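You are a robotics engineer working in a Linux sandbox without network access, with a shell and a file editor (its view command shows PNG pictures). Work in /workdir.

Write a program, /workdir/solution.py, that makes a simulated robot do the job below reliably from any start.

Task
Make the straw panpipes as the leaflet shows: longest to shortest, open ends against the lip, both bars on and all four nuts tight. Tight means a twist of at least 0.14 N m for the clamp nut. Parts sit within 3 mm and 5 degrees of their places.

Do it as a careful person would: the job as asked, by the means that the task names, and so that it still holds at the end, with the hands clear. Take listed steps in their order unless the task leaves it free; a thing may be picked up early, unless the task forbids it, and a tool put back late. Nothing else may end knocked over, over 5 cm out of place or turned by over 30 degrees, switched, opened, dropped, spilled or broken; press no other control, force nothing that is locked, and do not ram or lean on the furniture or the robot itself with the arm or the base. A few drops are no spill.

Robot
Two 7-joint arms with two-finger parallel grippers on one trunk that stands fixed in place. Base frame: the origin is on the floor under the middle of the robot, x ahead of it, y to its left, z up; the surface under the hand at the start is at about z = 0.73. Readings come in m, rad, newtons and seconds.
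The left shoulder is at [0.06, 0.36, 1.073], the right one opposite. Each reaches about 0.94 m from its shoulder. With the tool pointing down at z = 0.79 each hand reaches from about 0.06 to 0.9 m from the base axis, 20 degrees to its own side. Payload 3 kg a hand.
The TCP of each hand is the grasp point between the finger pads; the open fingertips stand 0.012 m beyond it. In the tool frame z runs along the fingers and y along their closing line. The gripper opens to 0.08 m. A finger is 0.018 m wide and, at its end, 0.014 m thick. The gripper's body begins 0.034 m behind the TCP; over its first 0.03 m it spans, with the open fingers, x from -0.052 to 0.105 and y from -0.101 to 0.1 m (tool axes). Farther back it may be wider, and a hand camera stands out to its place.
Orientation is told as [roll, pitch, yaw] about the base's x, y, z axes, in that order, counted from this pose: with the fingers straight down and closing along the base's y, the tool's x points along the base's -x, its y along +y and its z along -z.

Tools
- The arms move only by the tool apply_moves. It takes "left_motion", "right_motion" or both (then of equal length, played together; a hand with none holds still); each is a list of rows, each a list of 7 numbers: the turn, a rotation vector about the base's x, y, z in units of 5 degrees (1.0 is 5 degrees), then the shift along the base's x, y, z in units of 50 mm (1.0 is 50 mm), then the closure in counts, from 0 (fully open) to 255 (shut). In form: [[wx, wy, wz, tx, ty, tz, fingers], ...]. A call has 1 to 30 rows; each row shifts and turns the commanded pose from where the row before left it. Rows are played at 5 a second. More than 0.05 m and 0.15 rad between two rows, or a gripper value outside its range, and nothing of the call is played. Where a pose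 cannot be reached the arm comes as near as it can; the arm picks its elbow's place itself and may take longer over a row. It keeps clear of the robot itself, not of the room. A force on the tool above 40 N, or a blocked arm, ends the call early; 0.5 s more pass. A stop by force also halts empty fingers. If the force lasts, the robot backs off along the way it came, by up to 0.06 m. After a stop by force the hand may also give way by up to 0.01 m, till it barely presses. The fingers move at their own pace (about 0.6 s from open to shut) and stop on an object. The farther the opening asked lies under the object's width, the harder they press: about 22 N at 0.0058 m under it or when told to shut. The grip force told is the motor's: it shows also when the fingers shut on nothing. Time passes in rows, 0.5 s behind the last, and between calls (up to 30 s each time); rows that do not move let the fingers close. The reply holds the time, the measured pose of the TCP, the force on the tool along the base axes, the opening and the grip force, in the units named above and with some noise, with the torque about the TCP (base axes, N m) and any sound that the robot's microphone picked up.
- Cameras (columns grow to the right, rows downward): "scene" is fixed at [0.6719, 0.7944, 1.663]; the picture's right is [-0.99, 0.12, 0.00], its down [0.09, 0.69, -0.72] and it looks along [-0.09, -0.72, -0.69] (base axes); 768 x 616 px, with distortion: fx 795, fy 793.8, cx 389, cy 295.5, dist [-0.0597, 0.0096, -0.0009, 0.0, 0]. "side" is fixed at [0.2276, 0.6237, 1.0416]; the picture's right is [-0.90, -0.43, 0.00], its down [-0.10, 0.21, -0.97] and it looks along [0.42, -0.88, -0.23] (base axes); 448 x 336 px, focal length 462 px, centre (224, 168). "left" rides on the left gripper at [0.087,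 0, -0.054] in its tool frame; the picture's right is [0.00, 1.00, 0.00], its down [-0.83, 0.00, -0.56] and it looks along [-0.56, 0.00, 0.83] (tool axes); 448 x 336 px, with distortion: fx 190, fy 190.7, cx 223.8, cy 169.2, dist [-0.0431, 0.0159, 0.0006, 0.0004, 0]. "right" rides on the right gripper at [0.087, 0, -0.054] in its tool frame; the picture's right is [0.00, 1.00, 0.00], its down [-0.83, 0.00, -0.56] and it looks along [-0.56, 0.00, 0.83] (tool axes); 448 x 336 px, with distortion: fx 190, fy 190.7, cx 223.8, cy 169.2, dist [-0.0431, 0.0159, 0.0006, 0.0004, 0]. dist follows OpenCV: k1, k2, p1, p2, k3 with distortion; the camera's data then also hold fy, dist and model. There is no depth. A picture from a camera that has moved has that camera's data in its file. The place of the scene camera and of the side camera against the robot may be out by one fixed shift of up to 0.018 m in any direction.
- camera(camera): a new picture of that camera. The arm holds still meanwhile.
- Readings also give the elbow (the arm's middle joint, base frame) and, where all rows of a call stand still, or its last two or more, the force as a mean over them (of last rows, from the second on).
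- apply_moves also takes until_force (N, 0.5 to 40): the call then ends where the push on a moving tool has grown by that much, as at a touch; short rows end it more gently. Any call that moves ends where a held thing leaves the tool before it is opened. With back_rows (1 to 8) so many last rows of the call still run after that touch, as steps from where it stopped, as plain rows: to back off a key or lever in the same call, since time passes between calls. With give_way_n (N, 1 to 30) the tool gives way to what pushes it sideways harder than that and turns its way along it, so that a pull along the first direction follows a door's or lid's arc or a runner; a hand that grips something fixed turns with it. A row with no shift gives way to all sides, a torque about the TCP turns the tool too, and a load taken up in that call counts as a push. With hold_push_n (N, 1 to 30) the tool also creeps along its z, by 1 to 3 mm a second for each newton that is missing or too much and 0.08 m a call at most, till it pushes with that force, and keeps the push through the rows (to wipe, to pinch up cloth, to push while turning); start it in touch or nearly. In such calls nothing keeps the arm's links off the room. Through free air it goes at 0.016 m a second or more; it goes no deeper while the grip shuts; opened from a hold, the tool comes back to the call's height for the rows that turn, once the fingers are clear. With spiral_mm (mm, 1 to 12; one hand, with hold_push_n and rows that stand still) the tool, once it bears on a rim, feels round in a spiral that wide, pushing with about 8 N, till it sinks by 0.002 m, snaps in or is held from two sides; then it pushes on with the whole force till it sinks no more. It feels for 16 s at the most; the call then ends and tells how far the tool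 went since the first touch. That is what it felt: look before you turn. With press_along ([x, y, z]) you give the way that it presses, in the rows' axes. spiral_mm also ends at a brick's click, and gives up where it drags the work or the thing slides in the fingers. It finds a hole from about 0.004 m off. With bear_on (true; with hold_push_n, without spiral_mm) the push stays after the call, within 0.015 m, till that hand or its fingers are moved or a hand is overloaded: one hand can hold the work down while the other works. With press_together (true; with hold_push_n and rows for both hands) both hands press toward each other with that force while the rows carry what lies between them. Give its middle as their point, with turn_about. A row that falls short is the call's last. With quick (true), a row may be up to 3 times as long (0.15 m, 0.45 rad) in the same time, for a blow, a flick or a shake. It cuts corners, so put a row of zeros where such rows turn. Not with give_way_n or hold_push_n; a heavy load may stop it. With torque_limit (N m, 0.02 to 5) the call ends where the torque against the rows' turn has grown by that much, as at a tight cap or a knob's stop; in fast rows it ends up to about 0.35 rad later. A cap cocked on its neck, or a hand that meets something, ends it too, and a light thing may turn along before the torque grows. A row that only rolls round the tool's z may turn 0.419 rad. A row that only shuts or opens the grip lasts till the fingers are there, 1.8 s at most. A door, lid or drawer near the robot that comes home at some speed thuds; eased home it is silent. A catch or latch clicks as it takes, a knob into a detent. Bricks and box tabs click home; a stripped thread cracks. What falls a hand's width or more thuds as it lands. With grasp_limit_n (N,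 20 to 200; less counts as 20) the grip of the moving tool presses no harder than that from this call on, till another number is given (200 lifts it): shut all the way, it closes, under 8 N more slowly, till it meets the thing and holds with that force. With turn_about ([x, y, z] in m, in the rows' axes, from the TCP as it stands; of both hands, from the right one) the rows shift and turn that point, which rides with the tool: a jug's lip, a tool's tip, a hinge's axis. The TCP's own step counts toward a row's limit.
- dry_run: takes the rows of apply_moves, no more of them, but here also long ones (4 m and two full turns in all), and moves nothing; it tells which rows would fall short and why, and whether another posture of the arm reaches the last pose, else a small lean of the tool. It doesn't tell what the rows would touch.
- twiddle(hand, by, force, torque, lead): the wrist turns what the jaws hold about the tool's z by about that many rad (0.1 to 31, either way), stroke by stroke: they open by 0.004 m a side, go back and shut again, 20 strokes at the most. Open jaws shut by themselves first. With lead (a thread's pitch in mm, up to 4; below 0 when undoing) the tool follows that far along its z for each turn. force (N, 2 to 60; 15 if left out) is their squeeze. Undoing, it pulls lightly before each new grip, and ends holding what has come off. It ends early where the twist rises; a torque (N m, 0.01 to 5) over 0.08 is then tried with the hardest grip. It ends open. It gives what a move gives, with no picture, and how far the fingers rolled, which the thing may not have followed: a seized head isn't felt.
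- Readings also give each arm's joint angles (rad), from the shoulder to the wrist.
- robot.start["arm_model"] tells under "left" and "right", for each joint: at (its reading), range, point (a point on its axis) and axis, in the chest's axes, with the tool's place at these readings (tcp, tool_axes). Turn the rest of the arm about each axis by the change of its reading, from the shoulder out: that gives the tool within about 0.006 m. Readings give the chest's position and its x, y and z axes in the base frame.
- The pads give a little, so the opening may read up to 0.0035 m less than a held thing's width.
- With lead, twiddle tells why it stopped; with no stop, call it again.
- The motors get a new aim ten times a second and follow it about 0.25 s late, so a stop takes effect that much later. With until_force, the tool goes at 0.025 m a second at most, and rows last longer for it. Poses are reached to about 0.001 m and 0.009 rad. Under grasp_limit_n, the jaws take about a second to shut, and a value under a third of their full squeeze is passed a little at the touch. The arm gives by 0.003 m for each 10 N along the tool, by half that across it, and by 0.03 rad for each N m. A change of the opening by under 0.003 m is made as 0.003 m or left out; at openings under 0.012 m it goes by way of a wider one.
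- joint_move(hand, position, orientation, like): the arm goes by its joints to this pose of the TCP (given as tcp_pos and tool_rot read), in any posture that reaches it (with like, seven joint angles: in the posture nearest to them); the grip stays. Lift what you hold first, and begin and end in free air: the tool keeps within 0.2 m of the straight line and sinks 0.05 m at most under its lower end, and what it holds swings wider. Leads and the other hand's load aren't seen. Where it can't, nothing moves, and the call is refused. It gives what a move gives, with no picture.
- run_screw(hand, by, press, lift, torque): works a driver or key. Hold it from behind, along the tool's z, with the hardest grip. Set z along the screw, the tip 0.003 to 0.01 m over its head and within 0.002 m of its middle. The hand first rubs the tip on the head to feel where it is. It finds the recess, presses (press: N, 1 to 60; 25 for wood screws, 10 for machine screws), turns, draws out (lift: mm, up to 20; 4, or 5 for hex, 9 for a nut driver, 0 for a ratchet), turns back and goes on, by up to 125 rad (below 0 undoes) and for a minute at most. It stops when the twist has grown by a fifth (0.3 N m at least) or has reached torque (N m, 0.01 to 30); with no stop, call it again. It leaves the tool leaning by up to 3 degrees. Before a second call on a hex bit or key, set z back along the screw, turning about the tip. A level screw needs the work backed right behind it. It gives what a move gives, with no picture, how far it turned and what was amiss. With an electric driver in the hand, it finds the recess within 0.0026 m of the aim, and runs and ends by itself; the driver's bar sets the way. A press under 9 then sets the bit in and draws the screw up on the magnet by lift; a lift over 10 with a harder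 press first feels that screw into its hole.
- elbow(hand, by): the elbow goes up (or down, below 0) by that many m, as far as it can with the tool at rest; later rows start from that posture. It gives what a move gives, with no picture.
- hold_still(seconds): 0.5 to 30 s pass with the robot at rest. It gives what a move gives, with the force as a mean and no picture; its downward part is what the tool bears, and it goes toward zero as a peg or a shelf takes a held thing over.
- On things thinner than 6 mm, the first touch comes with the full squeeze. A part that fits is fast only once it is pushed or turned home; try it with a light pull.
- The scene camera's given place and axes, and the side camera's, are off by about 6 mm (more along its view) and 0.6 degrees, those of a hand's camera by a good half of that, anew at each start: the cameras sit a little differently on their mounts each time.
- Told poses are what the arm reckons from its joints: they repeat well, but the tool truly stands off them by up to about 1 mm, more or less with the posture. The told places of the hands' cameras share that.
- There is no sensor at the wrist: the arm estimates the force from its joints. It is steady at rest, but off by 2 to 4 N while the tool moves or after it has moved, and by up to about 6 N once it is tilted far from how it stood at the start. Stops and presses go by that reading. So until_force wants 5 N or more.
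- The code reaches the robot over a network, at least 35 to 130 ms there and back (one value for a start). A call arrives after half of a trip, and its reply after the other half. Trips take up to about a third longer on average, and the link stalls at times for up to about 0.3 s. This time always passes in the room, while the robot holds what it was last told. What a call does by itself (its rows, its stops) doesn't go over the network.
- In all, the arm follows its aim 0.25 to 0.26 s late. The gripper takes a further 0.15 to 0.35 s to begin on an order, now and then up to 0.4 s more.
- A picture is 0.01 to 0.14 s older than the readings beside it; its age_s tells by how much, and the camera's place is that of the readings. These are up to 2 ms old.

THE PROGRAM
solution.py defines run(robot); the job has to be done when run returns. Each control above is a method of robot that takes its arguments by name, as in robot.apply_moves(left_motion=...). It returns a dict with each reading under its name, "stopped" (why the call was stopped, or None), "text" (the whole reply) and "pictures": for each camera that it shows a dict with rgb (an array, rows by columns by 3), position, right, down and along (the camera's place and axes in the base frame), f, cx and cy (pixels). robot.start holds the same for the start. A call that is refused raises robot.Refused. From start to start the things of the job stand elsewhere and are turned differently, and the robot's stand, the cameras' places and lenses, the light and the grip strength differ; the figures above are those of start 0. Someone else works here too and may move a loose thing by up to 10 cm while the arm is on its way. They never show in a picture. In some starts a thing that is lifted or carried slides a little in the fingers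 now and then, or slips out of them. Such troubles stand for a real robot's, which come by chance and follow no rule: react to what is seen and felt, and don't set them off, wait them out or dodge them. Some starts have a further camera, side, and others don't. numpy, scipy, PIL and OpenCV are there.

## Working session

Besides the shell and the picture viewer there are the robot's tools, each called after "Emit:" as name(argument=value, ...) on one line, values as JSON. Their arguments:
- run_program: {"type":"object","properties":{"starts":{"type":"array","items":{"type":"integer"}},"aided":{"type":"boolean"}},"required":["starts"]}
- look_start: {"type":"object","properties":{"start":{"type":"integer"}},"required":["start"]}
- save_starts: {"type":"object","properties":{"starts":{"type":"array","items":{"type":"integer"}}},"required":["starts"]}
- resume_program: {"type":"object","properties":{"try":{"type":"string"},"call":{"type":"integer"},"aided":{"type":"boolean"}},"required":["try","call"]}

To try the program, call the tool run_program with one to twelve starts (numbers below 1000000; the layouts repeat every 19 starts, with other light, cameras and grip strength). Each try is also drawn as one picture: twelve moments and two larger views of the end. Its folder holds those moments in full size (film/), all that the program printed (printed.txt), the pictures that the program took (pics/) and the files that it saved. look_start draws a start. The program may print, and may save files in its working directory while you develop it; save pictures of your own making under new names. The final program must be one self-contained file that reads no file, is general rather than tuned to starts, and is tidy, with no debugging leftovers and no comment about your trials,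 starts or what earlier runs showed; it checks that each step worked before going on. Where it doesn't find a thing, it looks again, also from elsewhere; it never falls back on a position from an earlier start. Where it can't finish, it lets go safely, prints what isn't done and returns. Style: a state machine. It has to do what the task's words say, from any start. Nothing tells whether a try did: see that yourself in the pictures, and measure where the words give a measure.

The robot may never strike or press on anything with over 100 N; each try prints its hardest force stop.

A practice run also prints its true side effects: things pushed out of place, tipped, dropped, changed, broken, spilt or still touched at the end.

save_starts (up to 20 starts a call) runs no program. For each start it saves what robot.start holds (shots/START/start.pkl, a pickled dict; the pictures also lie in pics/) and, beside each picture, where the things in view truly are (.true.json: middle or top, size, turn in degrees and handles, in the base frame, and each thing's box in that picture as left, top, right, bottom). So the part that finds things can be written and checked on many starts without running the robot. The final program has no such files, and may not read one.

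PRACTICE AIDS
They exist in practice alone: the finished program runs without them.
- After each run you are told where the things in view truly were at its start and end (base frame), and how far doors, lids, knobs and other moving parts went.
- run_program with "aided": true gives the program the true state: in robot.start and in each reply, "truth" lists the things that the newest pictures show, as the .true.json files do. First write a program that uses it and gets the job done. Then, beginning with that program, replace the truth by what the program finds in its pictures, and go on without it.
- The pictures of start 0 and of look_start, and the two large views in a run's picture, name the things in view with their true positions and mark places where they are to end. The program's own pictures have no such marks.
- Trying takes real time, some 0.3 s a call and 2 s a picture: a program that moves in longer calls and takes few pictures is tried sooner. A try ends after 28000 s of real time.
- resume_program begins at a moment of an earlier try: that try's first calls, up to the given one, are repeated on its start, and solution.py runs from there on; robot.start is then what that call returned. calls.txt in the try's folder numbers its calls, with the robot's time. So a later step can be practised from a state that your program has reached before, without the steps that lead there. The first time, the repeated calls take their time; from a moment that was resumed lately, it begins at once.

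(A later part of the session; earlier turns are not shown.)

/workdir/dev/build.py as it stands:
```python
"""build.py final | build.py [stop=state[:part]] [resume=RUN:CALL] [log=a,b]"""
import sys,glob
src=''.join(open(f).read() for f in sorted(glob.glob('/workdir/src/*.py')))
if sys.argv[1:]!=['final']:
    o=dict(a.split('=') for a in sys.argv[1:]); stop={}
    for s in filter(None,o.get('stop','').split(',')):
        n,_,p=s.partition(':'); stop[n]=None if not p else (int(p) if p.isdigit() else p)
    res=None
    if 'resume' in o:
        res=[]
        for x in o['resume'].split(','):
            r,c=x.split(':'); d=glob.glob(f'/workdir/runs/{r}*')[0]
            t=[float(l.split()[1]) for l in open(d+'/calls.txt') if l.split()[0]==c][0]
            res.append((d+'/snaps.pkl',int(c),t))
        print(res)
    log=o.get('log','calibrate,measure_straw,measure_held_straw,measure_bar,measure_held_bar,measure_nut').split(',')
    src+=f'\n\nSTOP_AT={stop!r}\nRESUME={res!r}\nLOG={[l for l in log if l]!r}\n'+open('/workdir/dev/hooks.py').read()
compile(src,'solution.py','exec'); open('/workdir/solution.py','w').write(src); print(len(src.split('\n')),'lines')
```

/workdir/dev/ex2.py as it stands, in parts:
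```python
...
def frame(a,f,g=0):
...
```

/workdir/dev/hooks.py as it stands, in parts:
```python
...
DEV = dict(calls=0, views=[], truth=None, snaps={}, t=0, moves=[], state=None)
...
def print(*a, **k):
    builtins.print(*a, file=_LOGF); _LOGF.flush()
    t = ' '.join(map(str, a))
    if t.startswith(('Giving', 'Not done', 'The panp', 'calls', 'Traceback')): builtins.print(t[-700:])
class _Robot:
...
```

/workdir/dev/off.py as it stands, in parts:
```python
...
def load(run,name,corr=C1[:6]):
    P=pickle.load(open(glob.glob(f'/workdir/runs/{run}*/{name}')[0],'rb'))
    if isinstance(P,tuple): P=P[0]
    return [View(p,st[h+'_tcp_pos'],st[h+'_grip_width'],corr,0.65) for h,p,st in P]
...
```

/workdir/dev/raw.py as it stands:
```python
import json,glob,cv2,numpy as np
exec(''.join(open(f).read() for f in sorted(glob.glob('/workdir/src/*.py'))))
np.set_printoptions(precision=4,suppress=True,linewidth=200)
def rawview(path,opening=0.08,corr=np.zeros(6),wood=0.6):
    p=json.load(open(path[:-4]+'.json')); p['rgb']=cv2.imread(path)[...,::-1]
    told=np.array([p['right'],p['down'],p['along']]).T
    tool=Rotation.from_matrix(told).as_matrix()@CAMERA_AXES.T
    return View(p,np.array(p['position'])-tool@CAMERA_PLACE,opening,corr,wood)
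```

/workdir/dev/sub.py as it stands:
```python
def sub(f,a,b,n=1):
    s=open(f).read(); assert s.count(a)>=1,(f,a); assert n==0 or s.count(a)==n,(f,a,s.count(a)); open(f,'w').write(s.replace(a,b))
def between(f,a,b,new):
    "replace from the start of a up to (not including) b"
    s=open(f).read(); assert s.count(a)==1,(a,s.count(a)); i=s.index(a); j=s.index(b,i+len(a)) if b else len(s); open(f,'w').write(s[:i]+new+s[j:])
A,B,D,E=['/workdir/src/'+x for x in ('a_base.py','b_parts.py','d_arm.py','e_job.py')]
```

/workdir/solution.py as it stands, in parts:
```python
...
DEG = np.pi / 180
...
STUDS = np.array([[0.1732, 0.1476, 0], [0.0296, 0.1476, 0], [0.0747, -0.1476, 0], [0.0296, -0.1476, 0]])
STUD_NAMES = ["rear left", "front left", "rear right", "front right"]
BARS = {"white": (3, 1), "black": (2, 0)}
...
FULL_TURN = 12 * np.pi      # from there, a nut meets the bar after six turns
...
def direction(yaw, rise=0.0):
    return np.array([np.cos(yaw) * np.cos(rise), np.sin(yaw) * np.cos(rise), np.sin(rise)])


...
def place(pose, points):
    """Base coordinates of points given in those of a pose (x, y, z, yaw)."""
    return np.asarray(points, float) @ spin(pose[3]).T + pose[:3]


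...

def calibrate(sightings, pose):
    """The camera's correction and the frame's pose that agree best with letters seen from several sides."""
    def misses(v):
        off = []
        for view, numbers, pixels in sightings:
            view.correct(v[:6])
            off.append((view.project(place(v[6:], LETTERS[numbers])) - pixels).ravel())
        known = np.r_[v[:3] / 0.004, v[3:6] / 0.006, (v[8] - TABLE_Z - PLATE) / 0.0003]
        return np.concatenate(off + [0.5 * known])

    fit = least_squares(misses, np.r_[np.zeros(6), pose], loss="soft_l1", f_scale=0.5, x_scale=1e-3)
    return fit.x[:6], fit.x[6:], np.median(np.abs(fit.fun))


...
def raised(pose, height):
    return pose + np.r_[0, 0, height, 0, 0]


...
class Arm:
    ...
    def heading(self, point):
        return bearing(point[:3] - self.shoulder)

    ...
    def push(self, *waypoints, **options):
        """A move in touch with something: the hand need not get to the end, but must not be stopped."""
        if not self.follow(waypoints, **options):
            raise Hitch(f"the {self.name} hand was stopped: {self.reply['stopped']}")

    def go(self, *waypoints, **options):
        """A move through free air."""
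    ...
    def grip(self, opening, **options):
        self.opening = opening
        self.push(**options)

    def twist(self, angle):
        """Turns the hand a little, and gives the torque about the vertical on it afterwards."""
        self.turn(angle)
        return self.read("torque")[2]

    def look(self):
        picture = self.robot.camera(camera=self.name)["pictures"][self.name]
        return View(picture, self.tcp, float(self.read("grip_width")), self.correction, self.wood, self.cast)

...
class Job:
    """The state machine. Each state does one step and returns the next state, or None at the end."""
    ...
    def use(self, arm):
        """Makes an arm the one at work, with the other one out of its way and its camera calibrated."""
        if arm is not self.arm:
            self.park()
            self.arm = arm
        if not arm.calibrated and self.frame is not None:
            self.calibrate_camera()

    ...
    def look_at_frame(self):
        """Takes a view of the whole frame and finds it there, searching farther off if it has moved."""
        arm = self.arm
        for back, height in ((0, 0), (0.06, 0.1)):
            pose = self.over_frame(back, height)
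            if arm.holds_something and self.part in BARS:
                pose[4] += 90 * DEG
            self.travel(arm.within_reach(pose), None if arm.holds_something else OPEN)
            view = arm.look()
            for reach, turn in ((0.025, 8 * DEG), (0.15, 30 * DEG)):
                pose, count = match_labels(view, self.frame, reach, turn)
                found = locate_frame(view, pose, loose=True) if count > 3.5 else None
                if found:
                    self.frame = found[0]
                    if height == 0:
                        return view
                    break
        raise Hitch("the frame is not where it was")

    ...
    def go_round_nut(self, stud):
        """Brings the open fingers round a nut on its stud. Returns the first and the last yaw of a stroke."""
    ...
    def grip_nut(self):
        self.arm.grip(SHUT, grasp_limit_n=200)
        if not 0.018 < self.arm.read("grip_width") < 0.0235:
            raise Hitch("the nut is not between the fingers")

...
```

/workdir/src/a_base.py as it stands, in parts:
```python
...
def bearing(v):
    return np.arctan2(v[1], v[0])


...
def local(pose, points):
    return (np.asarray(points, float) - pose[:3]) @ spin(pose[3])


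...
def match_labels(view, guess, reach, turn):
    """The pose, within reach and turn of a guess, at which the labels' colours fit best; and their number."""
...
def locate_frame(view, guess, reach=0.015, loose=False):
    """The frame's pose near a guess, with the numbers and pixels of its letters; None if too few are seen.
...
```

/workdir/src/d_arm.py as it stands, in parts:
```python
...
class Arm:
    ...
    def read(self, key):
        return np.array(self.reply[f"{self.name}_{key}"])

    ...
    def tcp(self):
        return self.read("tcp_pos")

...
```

View /tmp/m.png

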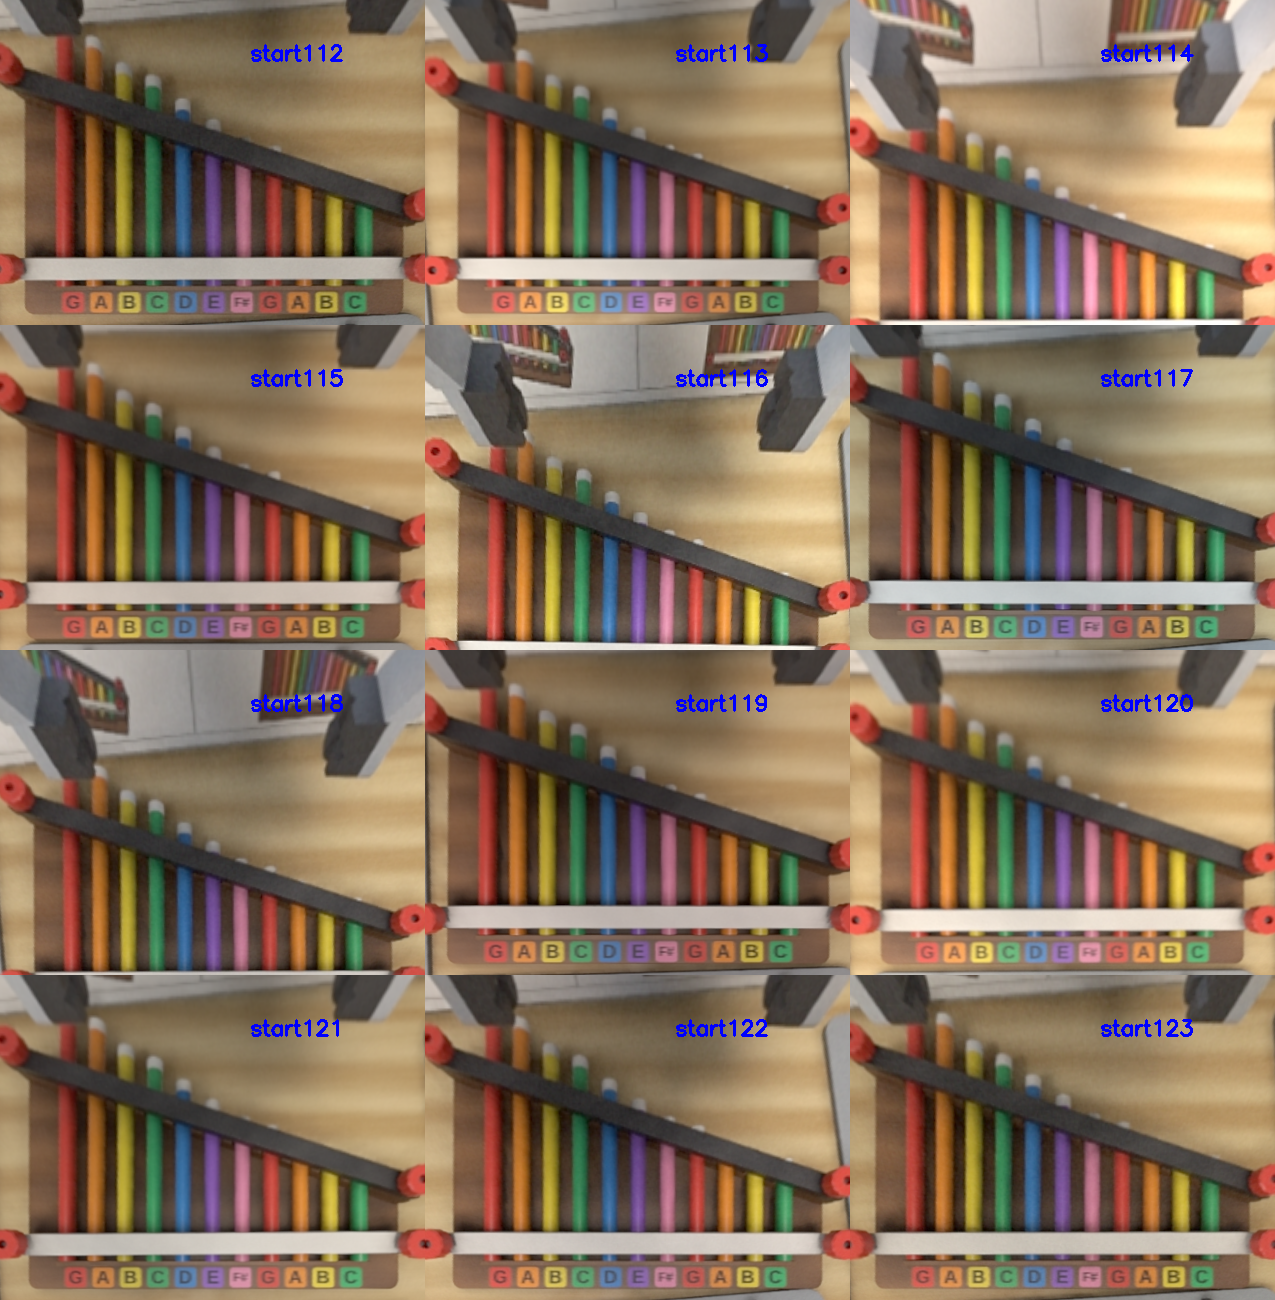

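```bash
cd /workdir; cat > dev/err50.py <<'E'
import numpy as np
L=np.array([0.219,0.195,0.174,0.164,0.146,0.130,0.116,0.109,0.097,0.087,0.082]); Y=0.12-0.024*np.arange(11)
D={112:"724 -220 688 -221 728 -104 715 -127 704 -150 697 -173 687 -197 677 -220 669 -244 664 -268 657 -292 650 -315 647 -339 626 -217 721 -222",
113:"773 -120 739 -121 783 -5 769 -28 756 -51 750 -74 739 -97 729 -121 719 -144 714 -167 705 -191 698 -214 694 -238 678 -116 772 -124",
114:"723 -220 684 -219 722 -100 709 -124 698 -148 692 -172 683 -195 674 -219 666 -243 662 -267 655 -290 650 -315 647 -339 623 -218 717 -220",
115:"723 -220 683 -219 719 -100 707 -124 696 -147 690 -171 680 -195 672 -219 665 -243 662 -267 655 -290 650 -315 647 -338 622 -218 716 -219",
116:"724 -220 688 -223 733 -107 719 -129 706 -152 699 -176 688 -199 678 -223 669 -245 663 -269 655 -293 648 -316 644 -340 628 -218 721 -225",
117:"724 -220 691 -220 736 -103 722 -126 709 -149 703 -173 691 -196 682 -219 672 -243 666 -266 659 -289 652 -313 647 -337 630 -215 724 -224",
118:"723 -220 689 -220 734 -103 719 -127 707 -150 701 -173 690 -196 679 -220 670 -242 664 -266 656 -290 649 -313 644 -337 628 -214 722 -222",
119:"725 -209 686 -206 724 -87 711 -110 701 -134 695 -158 685 -182 677 -206 669 -230 665 -254 658 -277 652 -301 649 -325 626 -205 719 -207",
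120:"724 -220 683 -221 719 -102 708 -126 697 -149 691 -174 681 -198 672 -221 664 -245 660 -269 653 -293 648 -316 645 -340 621 -220 715 -222",
121:"724 -320 691 -323 733 -205 719 -228 707 -252 700 -275 690 -298 680 -321 672 -346 667 -369 659 -393 653 -416 649 -440 630 -320 724 -325",
122:"722 -233 689 -237 733 -121 720 -143 707 -166 700 -190 689 -213 679 -236 670 -259 664 -283 656 -306 649 -330 645 -354 628 -232 722 -240",
123:"724 -220 686 -220 730 -103 716 -126 704 -149 696 -173 687 -196 677 -220 668 -243 662 -267 655 -290 648 -314 644 -337 625 -215 720 -222"}
T={112:-3,113:-5,114:-2,115:-1,116:-5,117:-5,118:-5,119:-2,120:-1,121:-4,122:-5,123:-4}
for k,s in D.items():
    a=np.array(s.split(),float).reshape(-1,2); f=a[1]; y=np.radians(T[k]); R=np.array([[np.cos(y),-np.sin(y)],[np.sin(y),np.cos(y)]])
    want=np.r_[np.c_[L/2-0.0756,Y],[[0.0296-0.0909,0],[0.12395-0.0909,0]]]*1000
    e=np.linalg.norm((a[2:]-f)@R-want,axis=1)
    print(k,'frame moved %.0f mm'%np.linalg.norm(a[1]-a[0]),'worst straw %.1f mm, worst bar %.1f mm'%(e[:11].max(),e[11:].max()))
E
python3 dev/err50.py
python3 - <<'E'
exec(open('/workdir/dev/raw.py').read())
ims=[]
for n in (114,116,118):
    F=sorted(glob.glob(f'/workdir/runs/050_start{n}/pics/*.png'),key=lambda f:int(f.split('/')[-1].split('_')[0]))
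    m=cv2.imread(F[-1])[20:110,40:410]; m=(255*(m/255.)**0.7).astype(np.uint8); ims.append(cv2.resize(m,None,fx=3,fy=3,interpolation=cv2.INTER_CUBIC))
cv2.imwrite('/tmp/m.png',np.vstack(ims))
E
```

```text
112 frame moved 36 mm worst straw 1.1 mm, worst bar 1.1 mm
113 frame moved 34 mm worst straw 1.1 mm, worst bar 0.3 mm
114 frame moved 39 mm worst straw 2.2 mm, worst bar 1.2 mm
115 frame moved 40 mm worst straw 1.0 mm, worst bar 0.6 mm
116 frame moved 36 mm worst straw 1.1 mm, worst bar 1.1 mm
117 frame moved 33 mm worst straw 1.6 mm, worst bar 1.1 mm
118 frame moved 34 mm worst straw 1.5 mm, worst bar 0.9 mm
119 frame moved 39 mm worst straw 1.9 mm, worst bar 1.7 mm
120 frame moved 41 mm worst straw 1.7 mm, worst bar 1.1 mm
121 frame moved 33 mm worst straw 1.3 mm, worst bar 1.3 mm
122 frame moved 33 mm worst straw 1.0 mm, worst bar 0.3 mm
123 frame moved 38 mm worst straw 1.9 mm, worst bar 1.1 mm
```

View /tmp/m.png

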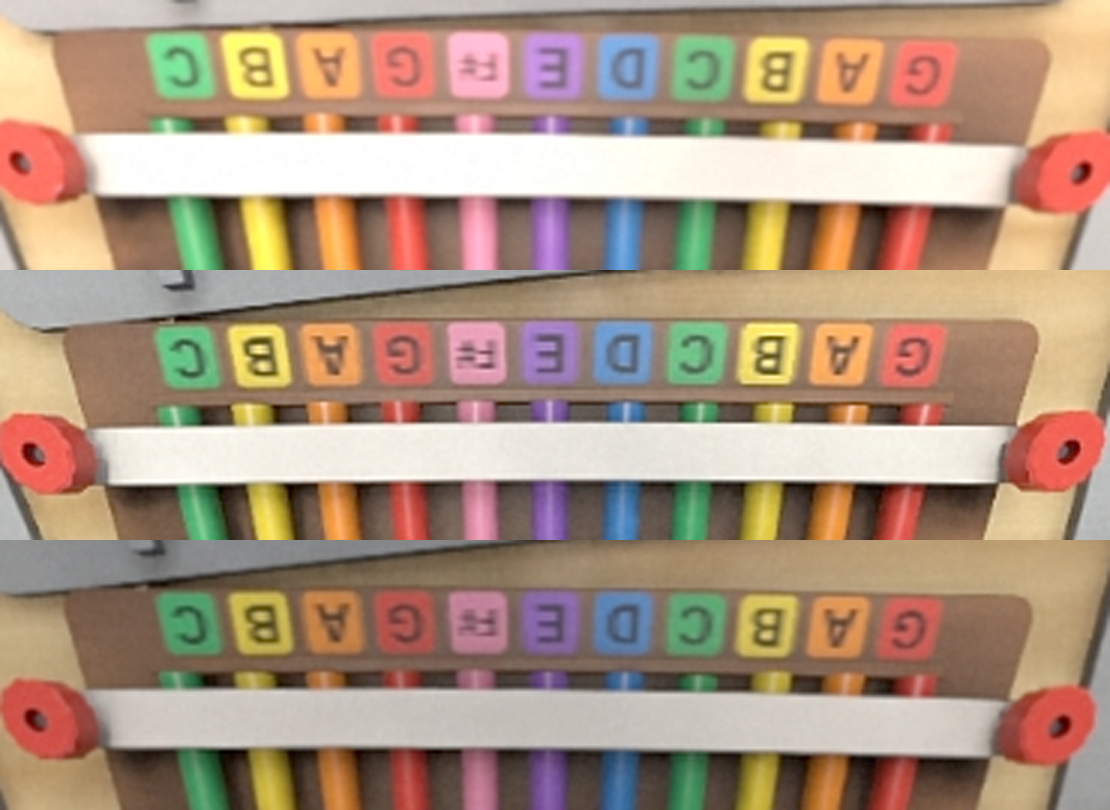

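```bash
cd /workdir; python3 dev/build.py log= && cat >> solution.py <<'E'

def _angles(s,stud):
    tr=DEV['truth']; p=place(s.frame,STUDS[stud]); n=[t for t in tr if 'nut' in t['name'] and np.linalg.norm(np.array(t['centre'][:2])-p[:2])<0.02]
    f=[t for t in tr if 'frame' in t['name']]
    return (n[0]['yaw']-f[0]['yaw'] if n and f else np.nan),(f[0]['yaw'] if f else np.nan)
def run(robot):
    r=_Robot(robot)
    try:
        st=dict(pickle.load(open('/workdir/shots/0/start.pkl','rb'))); st0=dict(st); st.update(r.hold_still(seconds=0.5)); r.start=st
        s=Job(r); DEV['job']=s; r.start=st0
        s.frame=np.array([0.592,-0.219,0.736,-1.4*DEG]); s.first_place=s.frame+[0.04,0,0,0]; s.home=s.frame.copy()
        s.turned=[FULL_TURN+0.5]*4; s.bars_on=list(BARS); s.straws_laid=11
        s.use(s.arms[0]); s.look_at_frame()
        for stud in (0,3,2,1):
            s.part=stud
            rest,_,_=s.go_round_nut(stud); arm=s.arm; heading=arm.heading(rest); out=''
            arm.go(np.r_[rest[:4],heading+0.75],step=0.005)
            idle=[arm.twist(-0.03) for _ in range(12)]
            arm.go(np.r_[rest[:4],heading+0.75],step=0.005)
            s.grip_nut(); arm.push(raised(arm.pose,-0.0025),step=0.002); arm.look(); a0,f0=_angles(s,stud)
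            for k in range(16):
                t=arm.twist(-0.015)-np.median(idle); arm.look(); a,f=_angles(s,stud)
                out+=' %.0f/%.2f/%.0f'%((a0-a+20)%360-20,t,f0-f)
                if f0-f>=3: break
            arm.grip(0.028)
            builtins.print(STUD_NAMES[stud],'idle %.2f+-%.2f'%(np.median(idle),np.std(idle)),'nut deg/twist/frame deg:',out); s.look_at_frame()
    except Exception: traceback.print_exc()
E
```

```text
1899 lines
```

Emit:
resume_program(try="runs/050_start120", call=1115, aided=true)

```text
start 120: the simulator could not run this start; take another
```

```bash
cd /workdir; cp dev/final_v2.py solution.py
```

```text
(no output)
```

```bash
cd /workdir; ls -d runs/05*| tail -3; cat > dev/exp_check.py <<'E'

def _angles(s,stud):
    tr=DEV['truth']; p=place(s.frame,STUDS[stud]); n=[t for t in tr if 'nut' in t['name'] and np.linalg.norm(np.array(t['centre'][:2])-p[:2])<0.02]
    f=[t for t in tr if 'frame' in t['name']]
    return (n[0]['yaw']-f[0]['yaw'] if n and f else np.nan),(f[0]['yaw'] if f else np.nan)
def run(robot):
    r=_Robot(robot)
    try:
        st=dict(pickle.load(open('/workdir/shots/0/start.pkl','rb'))); st0=dict(st); st.update(r.hold_still(seconds=0.5)); r.start=st
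        s=Job(r); DEV['job']=s; r.start=st0
        x,y,yaw=MIDDLE
        s.frame=np.r_[np.array([x,y,0.736])-0.0909*direction(yaw*DEG),yaw*DEG]; s.first_place=np.array([0.633,-0.22,0.736,0]); s.home=s.frame.copy()
        s.turned=[FULL_TURN+0.5]*4; s.bars_on=list(BARS); s.straws_laid=11
        s.use(s.arms[0]); s.look_at_frame()
        for stud in ORDER:
            s.part=stud
            rest,_,_=s.go_round_nut(stud); arm=s.arm; heading=arm.heading(rest); out=''
            arm.go(np.r_[rest[:4],heading+0.75],step=0.005)
            idle=[arm.twist(-0.03) for _ in range(12)]
            arm.go(np.r_[rest[:4],heading+0.75],step=0.005)
            s.grip_nut(); arm.push(raised(arm.pose,-0.0025),step=0.002); arm.look(); a0,f0=_angles(s,stud)
            for k in range(16):
                t=arm.twist(-0.015)-np.median(idle); arm.look(); a,f=_angles(s,stud)
                out+=' %.0f/%.2f/%.0f'%((a0-a+20)%360-20,t,f0-f)
                if f0-f>=3: break
            arm.grip(0.028)
            builtins.print(STUD_NAMES[stud],'idle %.2f+-%.2f'%(np.median(idle),np.std(idle)),'nut deg/twist/frame deg:',out); s.look_at_frame()
    except Exception: traceback.print_exc()
E
python3 dev/build.py log= && cat dev/exp_check.py >> solution.py && echo 'MIDDLE=(0.688,-0.223,-5); ORDER=(3,0,2,1)' >> solution.py; tail -2 runs/050_start116/calls.txt
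```

```text
runs/050_start122
runs/050_start123
runs/051_start120
1899 lines
1218 1413.7 s camera
1219 1416.8 s apply_moves
```

```bash
cd /workdir; ls -la runs/051_start120; cat runs/051_start120/printed.txt 2>/dev/null | tail; tail -2 runs/051_start120/calls.txt 2>/dev/null
```

```text
total 108
drwxr-xr-x   3 agent agent  4096 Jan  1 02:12 .
drwxr-xr-x 123 agent agent  4096 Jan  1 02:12 ..
drwxr-xr-x   2 agent agent  4096 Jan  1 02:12 .link
-rw-r--r--   1 agent agent     0 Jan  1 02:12 log.txt
-rw-r--r--   1 agent agent     0 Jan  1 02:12 printed.txt
-rw-r--r--   1 agent agent 96333 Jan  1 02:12 solution.py
```

Emit:
resume_program(try="runs/050_start116", call=1219, aided=true)

```text
start 116: the program ran to its end; ended at 1609 s after 261 calls; force stops 0; side effects: none; picture: runs/052_start116/film.png
truly, at the start (base frame, m): panpipe frame middle [0.724, -0.22, 0.752], turned -90.0 degrees; long straw pipe middle [0.656, -0.477, 0.75], turned -90.0 degrees; long straw pipe middle [0.643, 0.121, 0.75], turned -90.0 degrees; long straw pipe middle [0.633, -0.603, 0.75], turned -90.0 degrees; long straw pipe middle [0.628, 0.205, 0.75], turned -90.0 degrees; long straw pipe middle [0.619, 0.037, 0.75], turned -90.0 degrees; long straw pipe middle [0.612, -0.519, 0.749], turned -90.0 degrees; long straw pipe middle [0.604, -0.005, 0.75], turned -90.0 degrees; short straw pipe middle [0.6, 0.163, 0.75], turned -90.0 degrees; short straw pipe middle [0.595, -0.561, 0.75], turned -90.0 degrees; short straw pipe middle [0.589, 0.079, 0.75], turned -90.0 degrees; short straw pipe middle [0.587, -0.435, 0.75], turned -90.0 degrees; clamp bar middle [0.533, -0.22, 0.748], turned -90.0 degrees; clamp bar middle [0.577, -0.22, 0.748], turned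 -90.0 degrees; clamp nut middle [0.743, 0.038, 0.743], turned 83.0 degrees; clamp nut middle [0.711, -0.434, 0.743], turned -85.0 degrees
truly, at the end (base frame, m): panpipe frame middle [0.688, -0.223, 0.752], turned -95.0 degrees; long straw pipe middle [0.733, -0.107, 0.748], turned -95.0 degrees; long straw pipe middle [0.72, -0.129, 0.748], turned -95.0 degrees; long straw pipe middle [0.707, -0.152, 0.748], turned -95.0 degrees; long straw pipe middle [0.7, -0.176, 0.748], turned -95.0 degrees; long straw pipe middle [0.689, -0.199, 0.748], turned -96.0 degrees; long straw pipe middle [0.678, -0.222, 0.748], turned -95.0 degrees; long straw pipe middle [0.669, -0.245, 0.748], turned -95.0 degrees; short straw pipe middle [0.663, -0.269, 0.748], turned -95.0 degrees; short straw pipe middle [0.654, -0.292, 0.748], turned -96.0 degrees; short straw pipe middle [0.648, -0.316, 0.748], turned -95.0 degrees; short straw pipe middle [0.643, -0.339, 0.748], turned -95.0 degrees; clamp bar middle [0.628, -0.217, 0.759], turned -95.0 degrees; clamp bar middle [0.721, -0.225, 0.759], turned -114.0 degrees; clamp nut middle [0.784, -0.083, 0.771], turned 78.0 degrees; clamp nut middle [0.659, -0.369, 0.771], turned -114.0 degrees
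front right idle 0.10+-0.10 nut deg/twist/frame deg:  nan/0.03/0 nan/0.04/0 nan/0.09/0 nan/0.12/0 nan/0.01/0 nan/0.12/0 nan/0.08/0 nan/0.15/0 nan/0.05/0 nan/-0.08/0 nan/-0.15/0 nan/-0.22/0 nan/0.02/0 nan/0.07/0 nan/0.21/0 nan/0.29/0
rear left idle 0.06+-0.07 nut deg/twist/frame deg:  0/-0.04/0 0/-0.07/0 0/-0.07/0 0/-0.01/0 0/0.06/0 0/0.08/0 0/0.15/0 0/0.20/0 0/0.24/0 1/0.29/0 1/0.28/0 1/0.35/0 1/0.41/0 2/0.15/0 2/0.26/0 2/0.12/0
rear right idle 0.07+-0.08 nut deg/twist/frame deg:  0/0.16/0 0/0.24/0 0/0.28/0 0/0.18/0 1/0.07/0 1/0.06/0 1/0.12/0 1/0.18/0 1/0.35/0 2/0.27/0 2/0.12/0 2/0.18/0 2/0.27/0 2/0.21/0 2/0.26/0 2/0.30/0
front left idle 0.10+-0.08 nut deg/twist/frame deg:  nan/-0.02/0 nan/-0.08/0 nan/0.02/0 nan/0.17/0 nan/0.02/0 nan/0.09/0 nan/0.17/0 nan/0.18/0 nan/0.14/0 nan/0.40/0 nan/0.34/0 nan/0.19/0 nan/0.20/0 nan/0.09/0 nan/0.05/0 nan/0.14/0
```

```bash
cd /workdir; sed -i 's/for k in range(16):/for k in range(26):/; s/t=arm.twist(-0.015)/t=arm.twist(-0.035)/; s/if f0-f>=3: break/if f0-f>=2: break/' dev/exp_check.py
python3 dev/build.py log= && cat dev/exp_check.py >> solution.py && echo 'MIDDLE=(0.688,-0.223,-5); ORDER=(3,0,2,1)' >> solution.py
```

```text
1899 lines
```

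Emit:
resume_program(try="runs/050_start116", call=1219, aided=true)

```text
start 116: the program ran to its end; ended at 1641 s after 337 calls; force stops 0; side effects: none; picture: runs/053_start116/film.png
truly, at the start (base frame, m): panpipe frame middle [0.724, -0.22, 0.752], turned -90.0 degrees; long straw pipe middle [0.656, -0.477, 0.75], turned -90.0 degrees; long straw pipe middle [0.643, 0.121, 0.75], turned -90.0 degrees; long straw pipe middle [0.633, -0.603, 0.75], turned -90.0 degrees; long straw pipe middle [0.628, 0.205, 0.75], turned -90.0 degrees; long straw pipe middle [0.619, 0.037, 0.75], turned -90.0 degrees; long straw pipe middle [0.612, -0.519, 0.749], turned -90.0 degrees; long straw pipe middle [0.604, -0.005, 0.75], turned -90.0 degrees; short straw pipe middle [0.6, 0.163, 0.75], turned -90.0 degrees; short straw pipe middle [0.595, -0.561, 0.75], turned -90.0 degrees; short straw pipe middle [0.589, 0.079, 0.75], turned -90.0 degrees; short straw pipe middle [0.587, -0.435, 0.75], turned -90.0 degrees; clamp bar middle [0.533, -0.22, 0.748], turned -90.0 degrees; clamp bar middle [0.577, -0.22, 0.748], turned -90.0 degrees; clamp nut middle [0.743, 0.038, 0.743], turned 83.0 degrees; clamp nut middle [0.711, -0.434, 0.743], turned -85.0 degrees
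truly, at the end (base frame, m): panpipe frame middle [0.694, -0.225, 0.752], turned -98.0 degrees; long straw pipe middle [0.744, -0.111, 0.748], turned -98.0 degrees; long straw pipe middle [0.73, -0.134, 0.748], turned -98.0 degrees; long straw pipe middle [0.716, -0.156, 0.748], turned -98.0 degrees; long straw pipe middle [0.707, -0.179, 0.748], turned -98.0 degrees; long straw pipe middle [0.695, -0.201, 0.748], turned -98.0 degrees; long straw pipe middle [0.683, -0.224, 0.748], turned -98.0 degrees; long straw pipe middle [0.673, -0.246, 0.748], turned -98.0 degrees; short straw pipe middle [0.666, -0.27, 0.748], turned -98.0 degrees; short straw pipe middle [0.657, -0.293, 0.748], turned -98.0 degrees; short straw pipe middle [0.649, -0.316, 0.748], turned -98.0 degrees; short straw pipe middle [0.644, -0.34, 0.748], turned -97.0 degrees; clamp bar middle [0.634, -0.217, 0.759], turned -98.0 degrees; clamp bar middle [0.727, -0.229, 0.759], turned -116.0 degrees; clamp nut middle [0.797, -0.09, 0.771], turned 75.0 degrees; clamp nut middle [0.658, -0.37, 0.771], turned -117.0 degrees
front right idle 0.09+-0.09 nut deg/twist/frame deg:  nan/0.20/0 nan/0.04/0 nan/0.00/0 nan/-0.11/0 nan/-0.15/0 nan/0.30/0 nan/0.19/0 nan/0.41/0 nan/0.35/0 nan/0.38/0 nan/0.35/0 nan/0.09/0 nan/0.22/0 nan/0.17/0 nan/0.29/0 nan/0.20/0 nan/0.06/0 nan/0.12/0 nan/0.19/0 nan/0.14/0 nan/0.12/0 nan/0.11/0 nan/0.16/0 nan/0.07/0 nan/0.04/0 nan/0.16/0
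rear left idle 0.07+-0.09 nut deg/twist/frame deg:  0/0.05/0 0/0.04/0 0/0.32/0 0/0.27/0 1/0.34/0 1/0.38/0 1/0.21/0 1/0.08/0 2/0.24/0 2/0.18/0 2/0.14/0 2/0.20/0 2/0.15/0 2/0.14/0 2/0.10/0 3/0.08/0 3/0.24/0 3/0.15/0 3/0.08/0 3/-0.03/0 3/0.14/0 3/0.05/0 3/0.04/0 3/-0.11/0 3/-0.01/0 3/-0.04/0
rear right idle 0.10+-0.05 nut deg/twist/frame deg:  0/0.30/0 0/0.22/0 0/0.24/0 1/0.23/0 1/0.16/0 1/0.14/0 1/0.17/0 1/0.10/0 1/0.12/0 1/0.04/0 1/0.16/0 1/0.07/0 1/0.20/0 1/0.10/0 1/-0.00/0 1/0.04/0 1/-0.14/0 1/0.04/0 1/-0.07/0 1/0.07/0 1/0.10/0 2/0.29/0 2/0.43/1 1/0.22/3
front left idle 0.09+-0.06 nut deg/twist/frame deg:  nan/0.08/0 nan/-0.08/0 nan/0.14/0 nan/0.32/0 nan/0.19/0 nan/0.25/0 nan/0.15/0 nan/0.21/0 nan/0.22/0 nan/0.25/0 nan/0.14/0 nan/0.28/0 nan/0.02/0 nan/0.21/0 nan/0.18/0 nan/0.05/0 nan/0.10/0 nan/0.04/0 nan/-0.07/0 nan/0.06/0 nan/-0.10/0 nan/-0.01/0 nan/0.00/0 nan/-0.11/0 nan/-0.01/0 nan/-0.04/0
```

```bash
cd /workdir; python3 dev/build.py log= && cat dev/exp_check.py >> solution.py && echo 'MIDDLE=(0.683,-0.221,-1.4); ORDER=(0,2,3,1)' >> solution.py
```

```text
1899 lines
```

Emit:
resume_program(try="runs/050_start120", call=1115, aided=true)

```text
start 120: the program ran to its end; ended at 1564 s after 257 calls; force stops 0; side effects: none; picture: runs/054_start120/film.png
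truly, at the start (base frame, m): panpipe frame middle [0.724, -0.22, 0.752], turned -90.0 degrees; long straw pipe middle [0.656, -0.477, 0.75], turned -90.0 degrees; long straw pipe middle [0.643, 0.121, 0.75], turned -90.0 degrees; long straw pipe middle [0.633, -0.603, 0.75], turned -90.0 degrees; long straw pipe middle [0.628, 0.205, 0.75], turned -90.0 degrees; long straw pipe middle [0.619, 0.037, 0.75], turned -90.0 degrees; long straw pipe middle [0.612, -0.519, 0.749], turned -90.0 degrees; long straw pipe middle [0.604, -0.005, 0.75], turned -90.0 degrees; short straw pipe middle [0.6, 0.163, 0.75], turned -90.0 degrees; short straw pipe middle [0.595, -0.561, 0.75], turned -90.0 degrees; short straw pipe middle [0.589, 0.079, 0.75], turned -90.0 degrees; short straw pipe middle [0.587, -0.435, 0.75], turned -90.0 degrees; clamp bar middle [0.538, -0.219, 0.748], turned -90.0 degrees; clamp bar middle [0.582, -0.218, 0.748], turned -90.0 degrees; clamp nut middle [0.714, 0.001, 0.743], turned -51.0 degrees; clamp nut middle [0.798, -0.465, 0.743], turned -90.0 degrees
truly, at the end (base frame, m): panpipe frame middle [0.69, -0.222, 0.752], turned -98.0 degrees; long straw pipe middle [0.74, -0.108, 0.748], turned -98.0 degrees; long straw pipe middle [0.726, -0.13, 0.748], turned -98.0 degrees; long straw pipe middle [0.712, -0.152, 0.748], turned -98.0 degrees; long straw pipe middle [0.704, -0.176, 0.748], turned -98.0 degrees; long straw pipe middle [0.69, -0.198, 0.748], turned -98.0 degrees; long straw pipe middle [0.679, -0.221, 0.748], turned -98.0 degrees; long straw pipe middle [0.669, -0.243, 0.748], turned -98.0 degrees; short straw pipe middle [0.662, -0.267, 0.748], turned -98.0 degrees; short straw pipe middle [0.652, -0.29, 0.748], turned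 82.0 degrees; short straw pipe middle [0.644, -0.312, 0.748], turned -98.0 degrees; short straw pipe middle [0.638, -0.336, 0.748], turned -98.0 degrees; clamp bar middle [0.629, -0.213, 0.759], turned -98.0 degrees; clamp bar middle [0.722, -0.227, 0.759], turned -117.0 degrees; clamp nut middle [0.793, -0.087, 0.771], turned -57.0 degrees; clamp nut middle [0.608, -0.359, 0.771], turned -120.0 degrees
rear left idle -0.16+-0.02 nut deg/twist/frame deg:  2/0.28/0 2/0.38/1 3/0.21/2
rear right idle -0.18+-0.04 nut deg/twist/frame deg:  nan/0.33/0 nan/0.44/0 nan/0.47/0 nan/0.40/0 nan/0.40/0 nan/0.16/2
front right idle -0.09+-0.02 nut deg/twist/frame deg:  2/0.30/0 3/0.28/0 3/0.36/0 4/0.43/0 4/0.28/0 4/0.28/0 4/0.24/0 5/0.24/0 5/0.23/0 5/0.21/0 5/0.23/0 5/0.24/0 6/0.17/0 6/0.26/0 6/0.26/0 6/0.14/0 6/0.15/0 6/0.07/0 6/0.00/0 6/-0.04/0 6/-0.06/0 6/-0.06/0 6/0.12/0 6/0.27/0 6/0.06/1 6/0.27/3
front left idle -0.08+-0.02 nut deg/twist/frame deg:  nan/0.31/0 nan/0.26/0 nan/0.18/0 nan/0.25/0 nan/0.24/0 nan/0.25/0 nan/0.26/0 nan/0.26/0 nan/0.25/0 nan/0.23/0 nan/0.23/0 nan/0.21/0 nan/0.26/0 nan/0.25/0 nan/0.18/0 nan/0.11/0 nan/0.16/0 nan/0.12/0 nan/0.05/0 nan/0.05/0 nan/-0.03/0 nan/0.02/0 nan/0.18/0 nan/0.20/0 nan/0.28/0 nan/0.33/0
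```

```bash
cd /workdir; cp dev/final_v2.py solution.py
```

```text
(no output)
```

```bash
cd /workdir; cat > dev/wide.py <<'E'
import sys
exec(open('/workdir/dev/raw.py').read())
rng=np.random.default_rng(0)
for d in sorted(glob.glob('/workdir/runs/050*')):
    F=sorted(glob.glob(d+'/pics/*.png'),key=lambda f:int(f.split('/')[-1].split('_')[0]))
    v=rawview(F[-1]); yaw=bearing(v.tool[:,1])-np.pi/2
    g=np.r_[v.tcp[:2]-0.11*direction(yaw)[:2],0.736,yaw]
    true=locate_frame(v,match_labels(v,g,0.02,8*DEG)[0],loose=True)[0]
    out=[]
    for k in range(4):
        a=rng.uniform(0,7); guess=true+np.r_[rng.uniform(0.03,0.1)*direction(a),rng.uniform(-0.15,0.15)]
        res='none'
        for reach,turn in ((0.025,8*DEG),(0.15,30*DEG)):
            if 'search_frame' in globals(): found=search_frame(v,guess,reach,turn)
            else:
                pose,count=match_labels(v,guess,reach,turn)
                found=locate_frame(v,pose,loose=True) if count>3.5 else None
            if found: res='%.0f'%(1000*np.linalg.norm((found[0]-true)[:2])); break
        out.append(res)
    p,c=match_labels(v,true,0.15,30*DEG)
    print(d[-8:],out,(local(true,p[:3])*1000).round(),round(c,1),round(match_labels(v,true,0.01,2*DEG)[1],1))
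E
python3 dev/wide.py
python3 - <<'E'
import glob,re,numpy as np
n=0
for f in sorted(glob.glob('/workdir/runs/0[34]*/log.txt')):
    P=[np.array(eval(m)) for m in re.findall(r'^\[\d+ t=\d+\] \w+ \S+ \w+ (\[.*\])',open(f).read(),re.M)]
    if len(P)<5: continue
    n+=1; j=np.linalg.norm(np.diff(np.array(P)[:,:2],axis=0),axis=1).max()
    if j>18: print(f,round(j))
print(n,'logs')
E
```

```text
start112 ['0', '0', '0', '0'] [0. 0. 0.] 8.9 9.2
start113 ['0', 'none', '0', '0'] [0. 0. 0.] 8.4 8.8
start114 ['none', 'none', 'none', 'none'] [48.  0.  0.] 7.6 7.9
start115 ['0', '0', '0', '0'] [0. 0. 0.] 9.7 10.0
start116 ['none', 'none', '0', 'none'] [48. -0.  0.] 8.0 7.7
start117 ['0', '0', '0', '3'] [0. 0. 0.] 6.5 6.7
start118 ['none', 'none', 'none', 'none'] [48. -0.  0.] 8.5 8.7
start119 ['0', '0', '1', '1'] [0. 0. 0.] 8.6 8.9
start120 ['0', '0', '0', '0'] [0. 0. 0.] 8.8 9.3
start121 ['0', '0', '0', '0'] [0. 0. 0.] 9.3 9.6
start122 ['0', '0', '0', '0'] [0. 0. 0.] 9.1 9.4
start123 ['0', '0', '0', '0'] [0. 0. 0.] 9.3 9.7
/workdir/runs/040_start51/log.txt 19
50 logs
```

```bash
cd /workdir; python3 - <<'E'
exec(open('/workdir/dev/sub.py').read())
sub(A,'''def calibrate(sightings, pose):''','''def search_frame(view, guess, reach, turn):
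    """Like locate_frame, for a frame that may have been shifted and turned."""
    pose, count = match_labels(view, guess, reach, turn)
    if count < 3.5:
        return None
    nearer = np.r_[place(pose, [-0.048, 0, 0]), pose[3]]  # the straws behind the white bar may pass for the labels
    return locate_frame(view, pose, loose=True) or locate_frame(view, nearer, loose=True)


def calibrate(sightings, pose):''')
sub(E,'''                pose, count = match_labels(view, self.frame, reach, turn)
                found = locate_frame(view, pose, loose=True) if count > 3.5 else None
''','''                found = search_frame(view, self.frame, reach, turn)
''')
E
python3 dev/wide.py; python3 dev/build.py final; awk 'length>120{print FILENAME": "FNR}' solution.py; diff dev/final_v2.py solution.py; cp solution.py dev/final_v3.py
```

```text
start112 ['0', '0', '0', '0'] [0. 0. 0.] 8.9 9.2
start113 ['0', '0', '0', '0'] [0. 0. 0.] 8.4 8.8
start114 ['0', '0', '0', '0'] [48.  0.  0.] 7.6 7.9
start115 ['0', '0', '0', '0'] [0. 0. 0.] 9.7 10.0
start116 ['0', '0', '0', '0'] [48. -0.  0.] 8.0 7.7
start117 ['0', '0', '0', '3'] [0. 0. 0.] 6.5 6.7
start118 ['1', '0', '0', '0'] [48. -0.  0.] 8.5 8.7
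start119 ['0', '0', '1', '1'] [0. 0. 0.] 8.6 8.9
start120 ['0', '0', '0', '0'] [0. 0. 0.] 8.8 9.3
start121 ['0', '0', '0', '0'] [0. 0. 0.] 9.3 9.6
start122 ['0', '0', '0', '0'] [0. 0. 0.] 9.1 9.4
start123 ['0', '0', '0', '0'] [0. 0. 0.] 9.3 9.7
1817 lines
387a388,396
> def search_frame(view, guess, reach, turn):
>     """Like locate_frame, for a frame that may have been shifted and turned."""
>     pose, count = match_labels(view, guess, reach, turn)
>     if count < 3.5:
>         return None
>     nearer = np.r_[place(pose, [-0.048, 0, 0]), pose[3]]  # the straws behind the white bar may pass for the labels
>     return locate_frame(view, pose, loose=True) or locate_frame(view, nearer, loose=True)
> 
> 
1230,1231c1239
<                 pose, count = match_labels(view, self.frame, reach, turn)
<                 found = locate_frame(view, pose, loose=True) if count > 3.5 else None
---
>                 found = search_frame(view, self.frame, reach, turn)
```

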